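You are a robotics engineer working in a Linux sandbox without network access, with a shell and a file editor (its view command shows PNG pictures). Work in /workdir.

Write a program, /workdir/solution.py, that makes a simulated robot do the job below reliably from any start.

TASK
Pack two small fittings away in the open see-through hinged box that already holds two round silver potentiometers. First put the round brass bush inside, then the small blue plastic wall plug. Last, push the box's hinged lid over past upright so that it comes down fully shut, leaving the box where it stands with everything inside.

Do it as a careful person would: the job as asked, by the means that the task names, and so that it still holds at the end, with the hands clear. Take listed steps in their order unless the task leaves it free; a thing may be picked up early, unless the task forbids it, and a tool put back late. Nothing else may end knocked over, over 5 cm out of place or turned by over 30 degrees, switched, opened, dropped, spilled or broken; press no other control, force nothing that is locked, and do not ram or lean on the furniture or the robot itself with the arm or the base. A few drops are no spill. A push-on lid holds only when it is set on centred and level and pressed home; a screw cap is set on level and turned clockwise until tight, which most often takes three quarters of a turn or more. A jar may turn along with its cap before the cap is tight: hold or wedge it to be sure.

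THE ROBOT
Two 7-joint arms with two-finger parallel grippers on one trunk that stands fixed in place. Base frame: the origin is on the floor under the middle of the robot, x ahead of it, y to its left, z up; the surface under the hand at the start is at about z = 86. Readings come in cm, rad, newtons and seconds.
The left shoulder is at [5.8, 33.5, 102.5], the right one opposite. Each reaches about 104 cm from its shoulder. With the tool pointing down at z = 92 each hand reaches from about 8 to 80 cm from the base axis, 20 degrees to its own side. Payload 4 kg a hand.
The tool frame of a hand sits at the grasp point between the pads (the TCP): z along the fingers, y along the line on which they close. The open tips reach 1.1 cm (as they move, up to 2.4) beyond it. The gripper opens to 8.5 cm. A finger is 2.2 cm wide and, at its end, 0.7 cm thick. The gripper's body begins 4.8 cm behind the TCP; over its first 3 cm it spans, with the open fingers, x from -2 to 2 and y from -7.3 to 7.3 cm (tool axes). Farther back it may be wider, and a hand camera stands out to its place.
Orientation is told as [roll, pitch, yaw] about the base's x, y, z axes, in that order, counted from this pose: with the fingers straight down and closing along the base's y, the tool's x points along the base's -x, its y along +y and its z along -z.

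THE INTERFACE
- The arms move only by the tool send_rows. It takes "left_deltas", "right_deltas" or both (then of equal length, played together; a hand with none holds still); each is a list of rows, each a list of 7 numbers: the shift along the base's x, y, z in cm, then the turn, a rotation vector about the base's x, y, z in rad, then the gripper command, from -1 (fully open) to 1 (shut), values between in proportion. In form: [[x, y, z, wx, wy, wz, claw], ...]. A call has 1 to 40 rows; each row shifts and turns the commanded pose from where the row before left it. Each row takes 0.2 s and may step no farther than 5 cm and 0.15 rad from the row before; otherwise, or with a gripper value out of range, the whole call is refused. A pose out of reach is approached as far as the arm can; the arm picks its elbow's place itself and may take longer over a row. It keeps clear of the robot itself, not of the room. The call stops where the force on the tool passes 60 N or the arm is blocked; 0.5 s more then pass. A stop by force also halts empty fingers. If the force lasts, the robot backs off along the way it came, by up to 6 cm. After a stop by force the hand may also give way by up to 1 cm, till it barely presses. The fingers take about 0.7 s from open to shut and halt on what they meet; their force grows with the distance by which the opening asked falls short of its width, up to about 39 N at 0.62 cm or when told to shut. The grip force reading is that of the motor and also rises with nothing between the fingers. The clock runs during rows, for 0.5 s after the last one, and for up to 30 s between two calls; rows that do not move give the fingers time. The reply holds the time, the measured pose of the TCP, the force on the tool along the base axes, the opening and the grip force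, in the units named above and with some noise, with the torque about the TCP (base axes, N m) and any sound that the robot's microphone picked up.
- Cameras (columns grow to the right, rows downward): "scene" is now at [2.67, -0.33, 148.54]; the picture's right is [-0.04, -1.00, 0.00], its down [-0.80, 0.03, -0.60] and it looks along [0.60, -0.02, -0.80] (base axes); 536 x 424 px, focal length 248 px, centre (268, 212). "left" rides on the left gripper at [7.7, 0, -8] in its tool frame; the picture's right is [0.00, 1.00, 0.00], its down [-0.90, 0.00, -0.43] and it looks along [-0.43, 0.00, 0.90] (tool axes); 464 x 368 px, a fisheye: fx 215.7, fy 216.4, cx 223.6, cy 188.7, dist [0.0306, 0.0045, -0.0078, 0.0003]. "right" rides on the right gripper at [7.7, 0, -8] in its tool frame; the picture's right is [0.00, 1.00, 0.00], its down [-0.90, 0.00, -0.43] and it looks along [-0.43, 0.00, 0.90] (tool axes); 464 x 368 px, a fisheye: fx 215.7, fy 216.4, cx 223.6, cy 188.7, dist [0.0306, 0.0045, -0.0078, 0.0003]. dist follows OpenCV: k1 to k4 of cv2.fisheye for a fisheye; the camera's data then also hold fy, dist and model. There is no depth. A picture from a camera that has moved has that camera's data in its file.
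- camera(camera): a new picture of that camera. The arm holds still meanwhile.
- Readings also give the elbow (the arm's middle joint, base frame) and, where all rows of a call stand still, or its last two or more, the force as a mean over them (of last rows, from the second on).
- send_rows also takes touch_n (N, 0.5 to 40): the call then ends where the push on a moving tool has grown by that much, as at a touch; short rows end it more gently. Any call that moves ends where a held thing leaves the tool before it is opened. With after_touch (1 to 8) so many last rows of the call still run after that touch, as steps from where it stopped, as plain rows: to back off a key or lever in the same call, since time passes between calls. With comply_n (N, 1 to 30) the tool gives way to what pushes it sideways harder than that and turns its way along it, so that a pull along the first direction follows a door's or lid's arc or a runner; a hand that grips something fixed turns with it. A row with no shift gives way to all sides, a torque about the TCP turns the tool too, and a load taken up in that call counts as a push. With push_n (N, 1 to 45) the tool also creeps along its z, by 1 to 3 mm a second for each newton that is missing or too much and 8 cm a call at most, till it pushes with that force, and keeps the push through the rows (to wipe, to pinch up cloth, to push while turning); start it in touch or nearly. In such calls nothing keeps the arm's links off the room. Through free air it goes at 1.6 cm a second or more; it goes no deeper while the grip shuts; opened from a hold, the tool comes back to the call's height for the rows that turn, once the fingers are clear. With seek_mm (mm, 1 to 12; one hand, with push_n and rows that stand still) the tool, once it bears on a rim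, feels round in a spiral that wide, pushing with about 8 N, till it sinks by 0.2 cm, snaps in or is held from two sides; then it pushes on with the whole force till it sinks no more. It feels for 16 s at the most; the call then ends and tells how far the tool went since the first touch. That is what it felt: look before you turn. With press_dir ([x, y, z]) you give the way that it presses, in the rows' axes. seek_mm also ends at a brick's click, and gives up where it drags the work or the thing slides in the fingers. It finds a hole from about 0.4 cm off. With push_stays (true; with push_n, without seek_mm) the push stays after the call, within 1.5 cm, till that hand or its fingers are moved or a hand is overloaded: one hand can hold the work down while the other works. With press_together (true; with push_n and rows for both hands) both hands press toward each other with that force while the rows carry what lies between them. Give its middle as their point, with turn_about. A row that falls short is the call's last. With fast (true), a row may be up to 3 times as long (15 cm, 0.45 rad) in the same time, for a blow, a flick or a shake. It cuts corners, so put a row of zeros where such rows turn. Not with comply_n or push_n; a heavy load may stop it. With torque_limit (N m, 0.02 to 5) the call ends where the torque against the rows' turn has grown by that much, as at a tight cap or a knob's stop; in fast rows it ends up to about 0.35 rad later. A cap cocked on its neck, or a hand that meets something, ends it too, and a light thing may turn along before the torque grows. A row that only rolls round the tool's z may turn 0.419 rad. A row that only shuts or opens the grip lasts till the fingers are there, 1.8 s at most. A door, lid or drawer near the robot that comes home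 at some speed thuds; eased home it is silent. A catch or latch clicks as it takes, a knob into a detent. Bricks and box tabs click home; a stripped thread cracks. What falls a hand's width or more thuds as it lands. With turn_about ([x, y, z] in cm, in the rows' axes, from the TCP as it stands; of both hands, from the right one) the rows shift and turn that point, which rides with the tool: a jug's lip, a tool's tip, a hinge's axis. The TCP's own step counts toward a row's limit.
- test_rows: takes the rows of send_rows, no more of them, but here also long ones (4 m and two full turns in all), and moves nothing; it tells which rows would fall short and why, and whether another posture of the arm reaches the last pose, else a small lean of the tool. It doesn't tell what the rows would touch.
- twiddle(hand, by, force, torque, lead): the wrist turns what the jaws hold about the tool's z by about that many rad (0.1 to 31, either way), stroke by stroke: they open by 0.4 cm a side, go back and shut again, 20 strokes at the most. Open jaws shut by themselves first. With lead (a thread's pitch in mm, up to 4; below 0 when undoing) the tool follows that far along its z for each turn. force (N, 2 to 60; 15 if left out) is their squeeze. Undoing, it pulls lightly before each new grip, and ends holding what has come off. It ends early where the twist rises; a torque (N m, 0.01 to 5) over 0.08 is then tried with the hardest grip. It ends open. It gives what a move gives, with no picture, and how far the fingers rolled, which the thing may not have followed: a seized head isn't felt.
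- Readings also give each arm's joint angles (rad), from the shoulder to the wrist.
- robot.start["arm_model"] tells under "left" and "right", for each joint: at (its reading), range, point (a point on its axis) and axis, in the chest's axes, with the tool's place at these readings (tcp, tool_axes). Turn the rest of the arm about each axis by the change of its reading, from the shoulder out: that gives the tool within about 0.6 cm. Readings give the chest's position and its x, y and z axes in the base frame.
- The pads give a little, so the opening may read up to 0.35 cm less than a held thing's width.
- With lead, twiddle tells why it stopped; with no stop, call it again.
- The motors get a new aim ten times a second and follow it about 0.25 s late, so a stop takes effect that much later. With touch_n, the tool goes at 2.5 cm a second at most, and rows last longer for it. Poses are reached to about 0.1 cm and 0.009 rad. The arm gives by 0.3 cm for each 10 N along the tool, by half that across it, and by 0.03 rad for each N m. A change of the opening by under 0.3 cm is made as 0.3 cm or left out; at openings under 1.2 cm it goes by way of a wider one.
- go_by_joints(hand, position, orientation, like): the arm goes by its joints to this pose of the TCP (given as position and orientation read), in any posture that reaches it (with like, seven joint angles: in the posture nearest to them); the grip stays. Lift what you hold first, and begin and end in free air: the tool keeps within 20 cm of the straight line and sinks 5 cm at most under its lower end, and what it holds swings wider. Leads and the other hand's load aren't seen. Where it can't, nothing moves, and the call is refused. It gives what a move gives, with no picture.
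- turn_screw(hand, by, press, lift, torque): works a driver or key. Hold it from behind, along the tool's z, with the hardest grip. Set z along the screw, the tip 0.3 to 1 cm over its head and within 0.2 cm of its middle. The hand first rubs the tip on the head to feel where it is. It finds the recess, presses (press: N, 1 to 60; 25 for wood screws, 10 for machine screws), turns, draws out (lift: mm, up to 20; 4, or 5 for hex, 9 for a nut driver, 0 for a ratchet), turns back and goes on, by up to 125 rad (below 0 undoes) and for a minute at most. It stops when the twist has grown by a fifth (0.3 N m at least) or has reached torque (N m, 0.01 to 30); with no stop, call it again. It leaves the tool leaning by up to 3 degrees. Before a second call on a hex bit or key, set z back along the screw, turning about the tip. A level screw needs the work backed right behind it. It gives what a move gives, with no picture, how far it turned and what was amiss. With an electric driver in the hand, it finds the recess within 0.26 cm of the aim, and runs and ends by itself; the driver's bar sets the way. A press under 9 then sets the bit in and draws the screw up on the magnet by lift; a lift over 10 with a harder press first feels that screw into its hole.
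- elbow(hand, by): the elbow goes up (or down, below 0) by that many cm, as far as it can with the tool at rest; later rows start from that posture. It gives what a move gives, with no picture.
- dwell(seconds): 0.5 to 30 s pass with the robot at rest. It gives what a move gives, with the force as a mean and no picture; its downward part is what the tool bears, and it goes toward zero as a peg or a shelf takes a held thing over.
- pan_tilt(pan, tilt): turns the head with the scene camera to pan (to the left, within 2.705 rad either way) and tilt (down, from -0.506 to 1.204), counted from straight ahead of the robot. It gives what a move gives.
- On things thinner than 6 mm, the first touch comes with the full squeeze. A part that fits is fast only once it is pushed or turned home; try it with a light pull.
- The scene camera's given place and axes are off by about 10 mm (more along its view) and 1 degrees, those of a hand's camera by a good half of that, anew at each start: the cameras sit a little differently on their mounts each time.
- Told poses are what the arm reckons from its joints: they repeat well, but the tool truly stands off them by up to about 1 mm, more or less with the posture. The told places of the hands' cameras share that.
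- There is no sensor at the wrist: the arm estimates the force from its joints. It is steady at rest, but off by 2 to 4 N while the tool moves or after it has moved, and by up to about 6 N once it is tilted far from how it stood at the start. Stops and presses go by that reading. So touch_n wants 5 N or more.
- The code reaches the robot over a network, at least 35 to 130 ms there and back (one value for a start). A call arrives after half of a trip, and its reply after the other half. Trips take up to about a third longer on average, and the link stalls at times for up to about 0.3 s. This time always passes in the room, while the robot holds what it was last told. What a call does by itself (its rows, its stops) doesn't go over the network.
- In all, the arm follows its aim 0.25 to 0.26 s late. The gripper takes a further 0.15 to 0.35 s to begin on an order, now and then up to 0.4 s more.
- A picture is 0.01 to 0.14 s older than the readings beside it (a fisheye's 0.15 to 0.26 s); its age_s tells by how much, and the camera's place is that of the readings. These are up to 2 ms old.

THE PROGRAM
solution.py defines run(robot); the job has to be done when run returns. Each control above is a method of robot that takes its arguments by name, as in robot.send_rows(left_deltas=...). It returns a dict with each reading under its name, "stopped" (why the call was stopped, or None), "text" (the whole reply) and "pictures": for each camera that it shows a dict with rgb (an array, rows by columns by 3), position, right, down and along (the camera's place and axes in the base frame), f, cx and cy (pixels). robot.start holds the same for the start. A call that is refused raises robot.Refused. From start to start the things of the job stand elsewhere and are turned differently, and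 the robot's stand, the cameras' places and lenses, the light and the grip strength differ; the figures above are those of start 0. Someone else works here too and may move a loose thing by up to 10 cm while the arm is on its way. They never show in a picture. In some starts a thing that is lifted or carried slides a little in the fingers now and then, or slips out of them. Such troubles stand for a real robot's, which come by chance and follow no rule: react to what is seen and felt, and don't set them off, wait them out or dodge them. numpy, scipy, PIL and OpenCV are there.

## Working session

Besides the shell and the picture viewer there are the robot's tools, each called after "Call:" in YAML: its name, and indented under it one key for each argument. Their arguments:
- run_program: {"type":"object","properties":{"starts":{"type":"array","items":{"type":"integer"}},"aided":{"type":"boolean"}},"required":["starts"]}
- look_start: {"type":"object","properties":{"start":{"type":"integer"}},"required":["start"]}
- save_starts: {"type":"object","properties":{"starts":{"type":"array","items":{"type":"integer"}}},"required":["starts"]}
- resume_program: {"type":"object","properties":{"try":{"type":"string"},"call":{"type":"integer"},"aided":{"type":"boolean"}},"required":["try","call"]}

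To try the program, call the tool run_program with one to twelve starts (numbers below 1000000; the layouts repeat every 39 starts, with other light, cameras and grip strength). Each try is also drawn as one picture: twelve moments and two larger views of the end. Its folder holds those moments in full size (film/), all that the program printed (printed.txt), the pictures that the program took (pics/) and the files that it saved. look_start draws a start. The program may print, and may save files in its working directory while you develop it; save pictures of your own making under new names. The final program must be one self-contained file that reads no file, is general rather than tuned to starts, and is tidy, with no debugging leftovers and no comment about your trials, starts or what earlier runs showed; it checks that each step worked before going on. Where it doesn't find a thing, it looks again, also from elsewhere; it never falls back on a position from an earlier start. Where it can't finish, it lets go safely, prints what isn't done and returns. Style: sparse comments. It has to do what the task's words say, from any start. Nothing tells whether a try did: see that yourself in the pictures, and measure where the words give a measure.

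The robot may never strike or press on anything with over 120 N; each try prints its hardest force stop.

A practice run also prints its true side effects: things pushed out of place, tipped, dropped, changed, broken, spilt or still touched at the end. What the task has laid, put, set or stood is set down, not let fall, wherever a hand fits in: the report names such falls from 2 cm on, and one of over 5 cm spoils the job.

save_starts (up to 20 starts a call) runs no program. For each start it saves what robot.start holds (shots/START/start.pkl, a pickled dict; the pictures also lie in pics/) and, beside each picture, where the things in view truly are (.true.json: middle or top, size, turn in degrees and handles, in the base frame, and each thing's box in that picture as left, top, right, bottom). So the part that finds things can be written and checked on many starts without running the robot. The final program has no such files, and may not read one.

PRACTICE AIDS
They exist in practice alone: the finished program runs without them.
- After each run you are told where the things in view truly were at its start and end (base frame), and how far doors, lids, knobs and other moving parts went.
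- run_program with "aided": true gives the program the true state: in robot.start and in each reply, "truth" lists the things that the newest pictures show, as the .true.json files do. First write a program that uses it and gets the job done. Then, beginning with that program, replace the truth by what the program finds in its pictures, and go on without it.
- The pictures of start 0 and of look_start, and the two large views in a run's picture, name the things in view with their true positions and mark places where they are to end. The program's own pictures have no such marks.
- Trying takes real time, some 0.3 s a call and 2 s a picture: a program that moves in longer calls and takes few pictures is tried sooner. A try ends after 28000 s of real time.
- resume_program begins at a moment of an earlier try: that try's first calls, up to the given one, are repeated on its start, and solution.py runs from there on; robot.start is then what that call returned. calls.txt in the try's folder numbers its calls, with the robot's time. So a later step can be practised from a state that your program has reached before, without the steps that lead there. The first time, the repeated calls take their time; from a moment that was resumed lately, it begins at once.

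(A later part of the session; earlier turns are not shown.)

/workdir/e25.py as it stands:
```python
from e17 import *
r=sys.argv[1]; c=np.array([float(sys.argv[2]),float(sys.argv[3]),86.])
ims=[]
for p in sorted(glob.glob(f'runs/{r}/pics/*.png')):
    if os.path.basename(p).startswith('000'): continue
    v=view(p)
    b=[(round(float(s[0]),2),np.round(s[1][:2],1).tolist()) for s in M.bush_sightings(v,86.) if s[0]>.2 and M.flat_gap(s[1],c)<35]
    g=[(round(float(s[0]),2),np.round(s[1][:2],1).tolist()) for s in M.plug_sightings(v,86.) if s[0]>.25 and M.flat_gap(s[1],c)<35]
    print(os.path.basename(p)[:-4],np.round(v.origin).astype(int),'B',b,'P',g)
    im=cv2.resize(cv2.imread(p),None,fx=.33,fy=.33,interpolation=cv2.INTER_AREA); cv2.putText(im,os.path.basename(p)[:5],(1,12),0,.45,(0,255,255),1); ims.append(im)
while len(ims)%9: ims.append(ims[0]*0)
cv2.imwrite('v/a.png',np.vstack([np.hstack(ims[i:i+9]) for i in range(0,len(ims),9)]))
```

View /workdir/v/b.png

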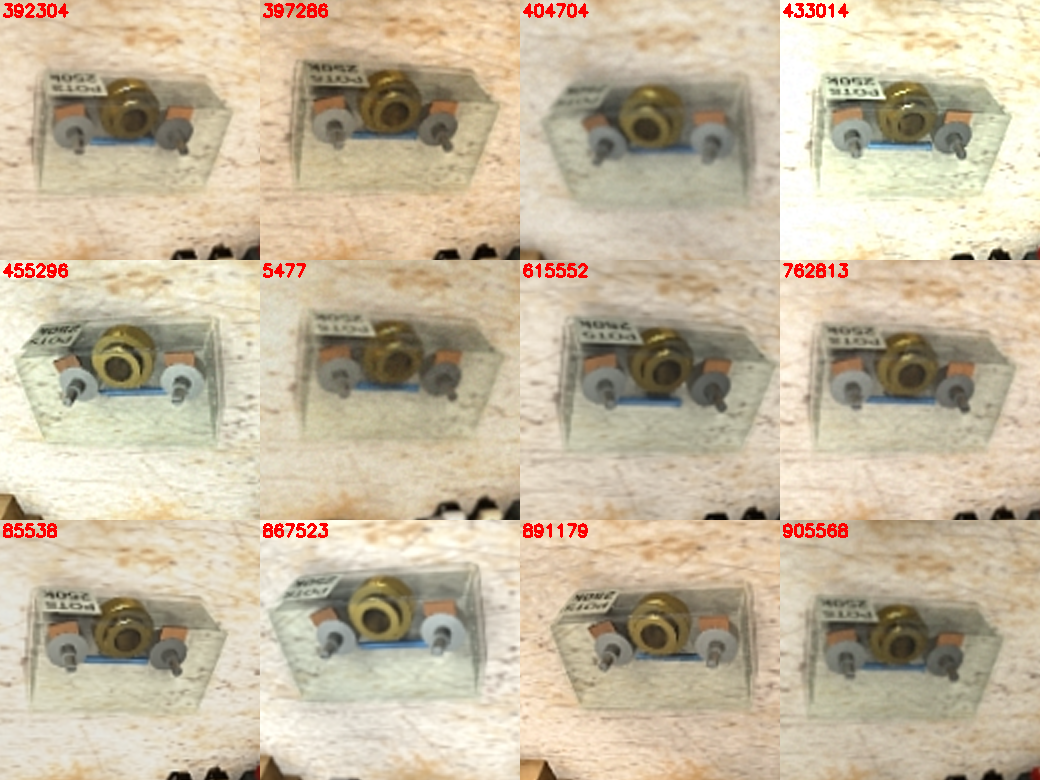

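```bash
cd /workdir && sed -n 54,76p runs/026_start891179/calls.txt | tr '\n' ';'; echo; python e25.py 026_start891179 62 3 | cut -c1-150 | tail -18
```

```text
54 108.7 s camera;55 115.2 s send_rows;56 115.3 s camera;57 117.7 s send_rows;58 117.8 s camera;59 119.6 s send_rows;60 122.4 s send_rows;61 123.4 s send_rows;62 124.8 s send_rows;63 126.0 s send_rows;64 128.2 s send_rows;65 130.7 s send_rows;66 132.7 s send_rows;67 134.8 s dwell;68 136.8 s send_rows;69 141.2 s send_rows;70 141.3 s camera;71 144.2 s send_rows;72 144.3 s camera;73 148.3 s send_rows;74 148.4 s camera;75 156.1 s send_rows;76 157.7 s send_rows;
027_left [ 62   2 107] B [(0.86, [61.3, 18.2]), (0.86, [61.3, 18.2]), (0.86, [61.3, 18.2])] P []
030_left [ 53  17 107] B [(0.77, [60.7, 17.6]), (0.77, [60.7, 17.6]), (0.78, [60.7, 17.6]), (0.77, [60.7, 17.6])] P []
032_left [ 53  17 100] B [(0.58, [53.8, 18.3]), (0.57, [53.8, 18.4])] P []
037_left [ 47  17 100] B [(0.73, [51.4, 18.5]), (0.72, [51.4, 18.5])] P []
042_left [ 44  18 100] B [(0.7, [51.6, 18.5])] P []
046_left [44 18 98] B [(0.57, [51.8, 18.6]), (0.22, [42.8, 18.0])] P []
053_left [ 54   3 102] B [(0.41, [66.2, 2.6])] P [(0.85, [58.8, -14.9])]
065_right [ 49  11 107] B [(0.6, [61.1, 3.4]), (0.2, [73.0, -14.4])] P [(0.84, [58.9, -12.6])]
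067_right [ 48  -5 111] B [(0.68, [61.0, 3.3])] P [(0.89, [58.8, -12.8])]
070_right [ 62   3 107] B [(0.26, [61.7, 3.0])] P [(0.83, [59.5, -13.0])]
073_right [ 59  -6 107] B [] P [(0.89, [59.4, -13.1])]
075_right [59 -6 99] B [] P [(0.92, [59.4, -13.1])]
090_right [ 49  11 107] B [(0.55, [61.1, 3.3]), (0.2, [72.8, -14.7])] P [(0.62, [63.6, 3.5])]
092_right [ 48  -5 111] B [(0.65, [61.0, 3.4])] P [(0.75, [63.5, 3.8])]
094_right [ 62   3 107] B [(0.27, [61.7, 3.0]), (0.23, [77.1, -9.9])] P [(0.68, [63.9, 3.0])]
104_right [ 49  11 107] B [(0.34, [61.1, 3.4])] P [(0.44, [63.7, 3.4])]
107_right [ 48  -5 111] B [(0.27, [61.0, 3.4])] P [(0.58, [63.5, 3.7])]
109_right [ 62   3 107] B [(0.22, [77.1, -9.9])] P [(0.27, [64.0, 3.4])]
```

View /workdir/v/a.png

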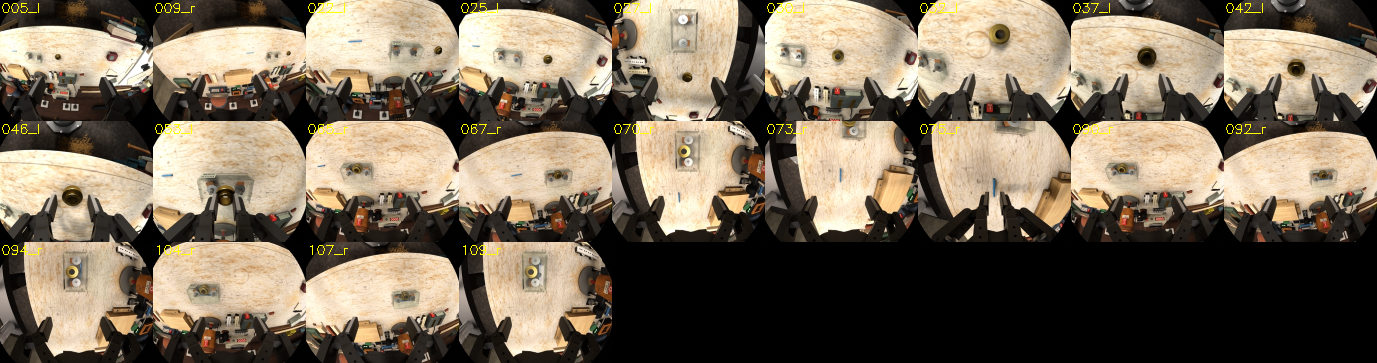

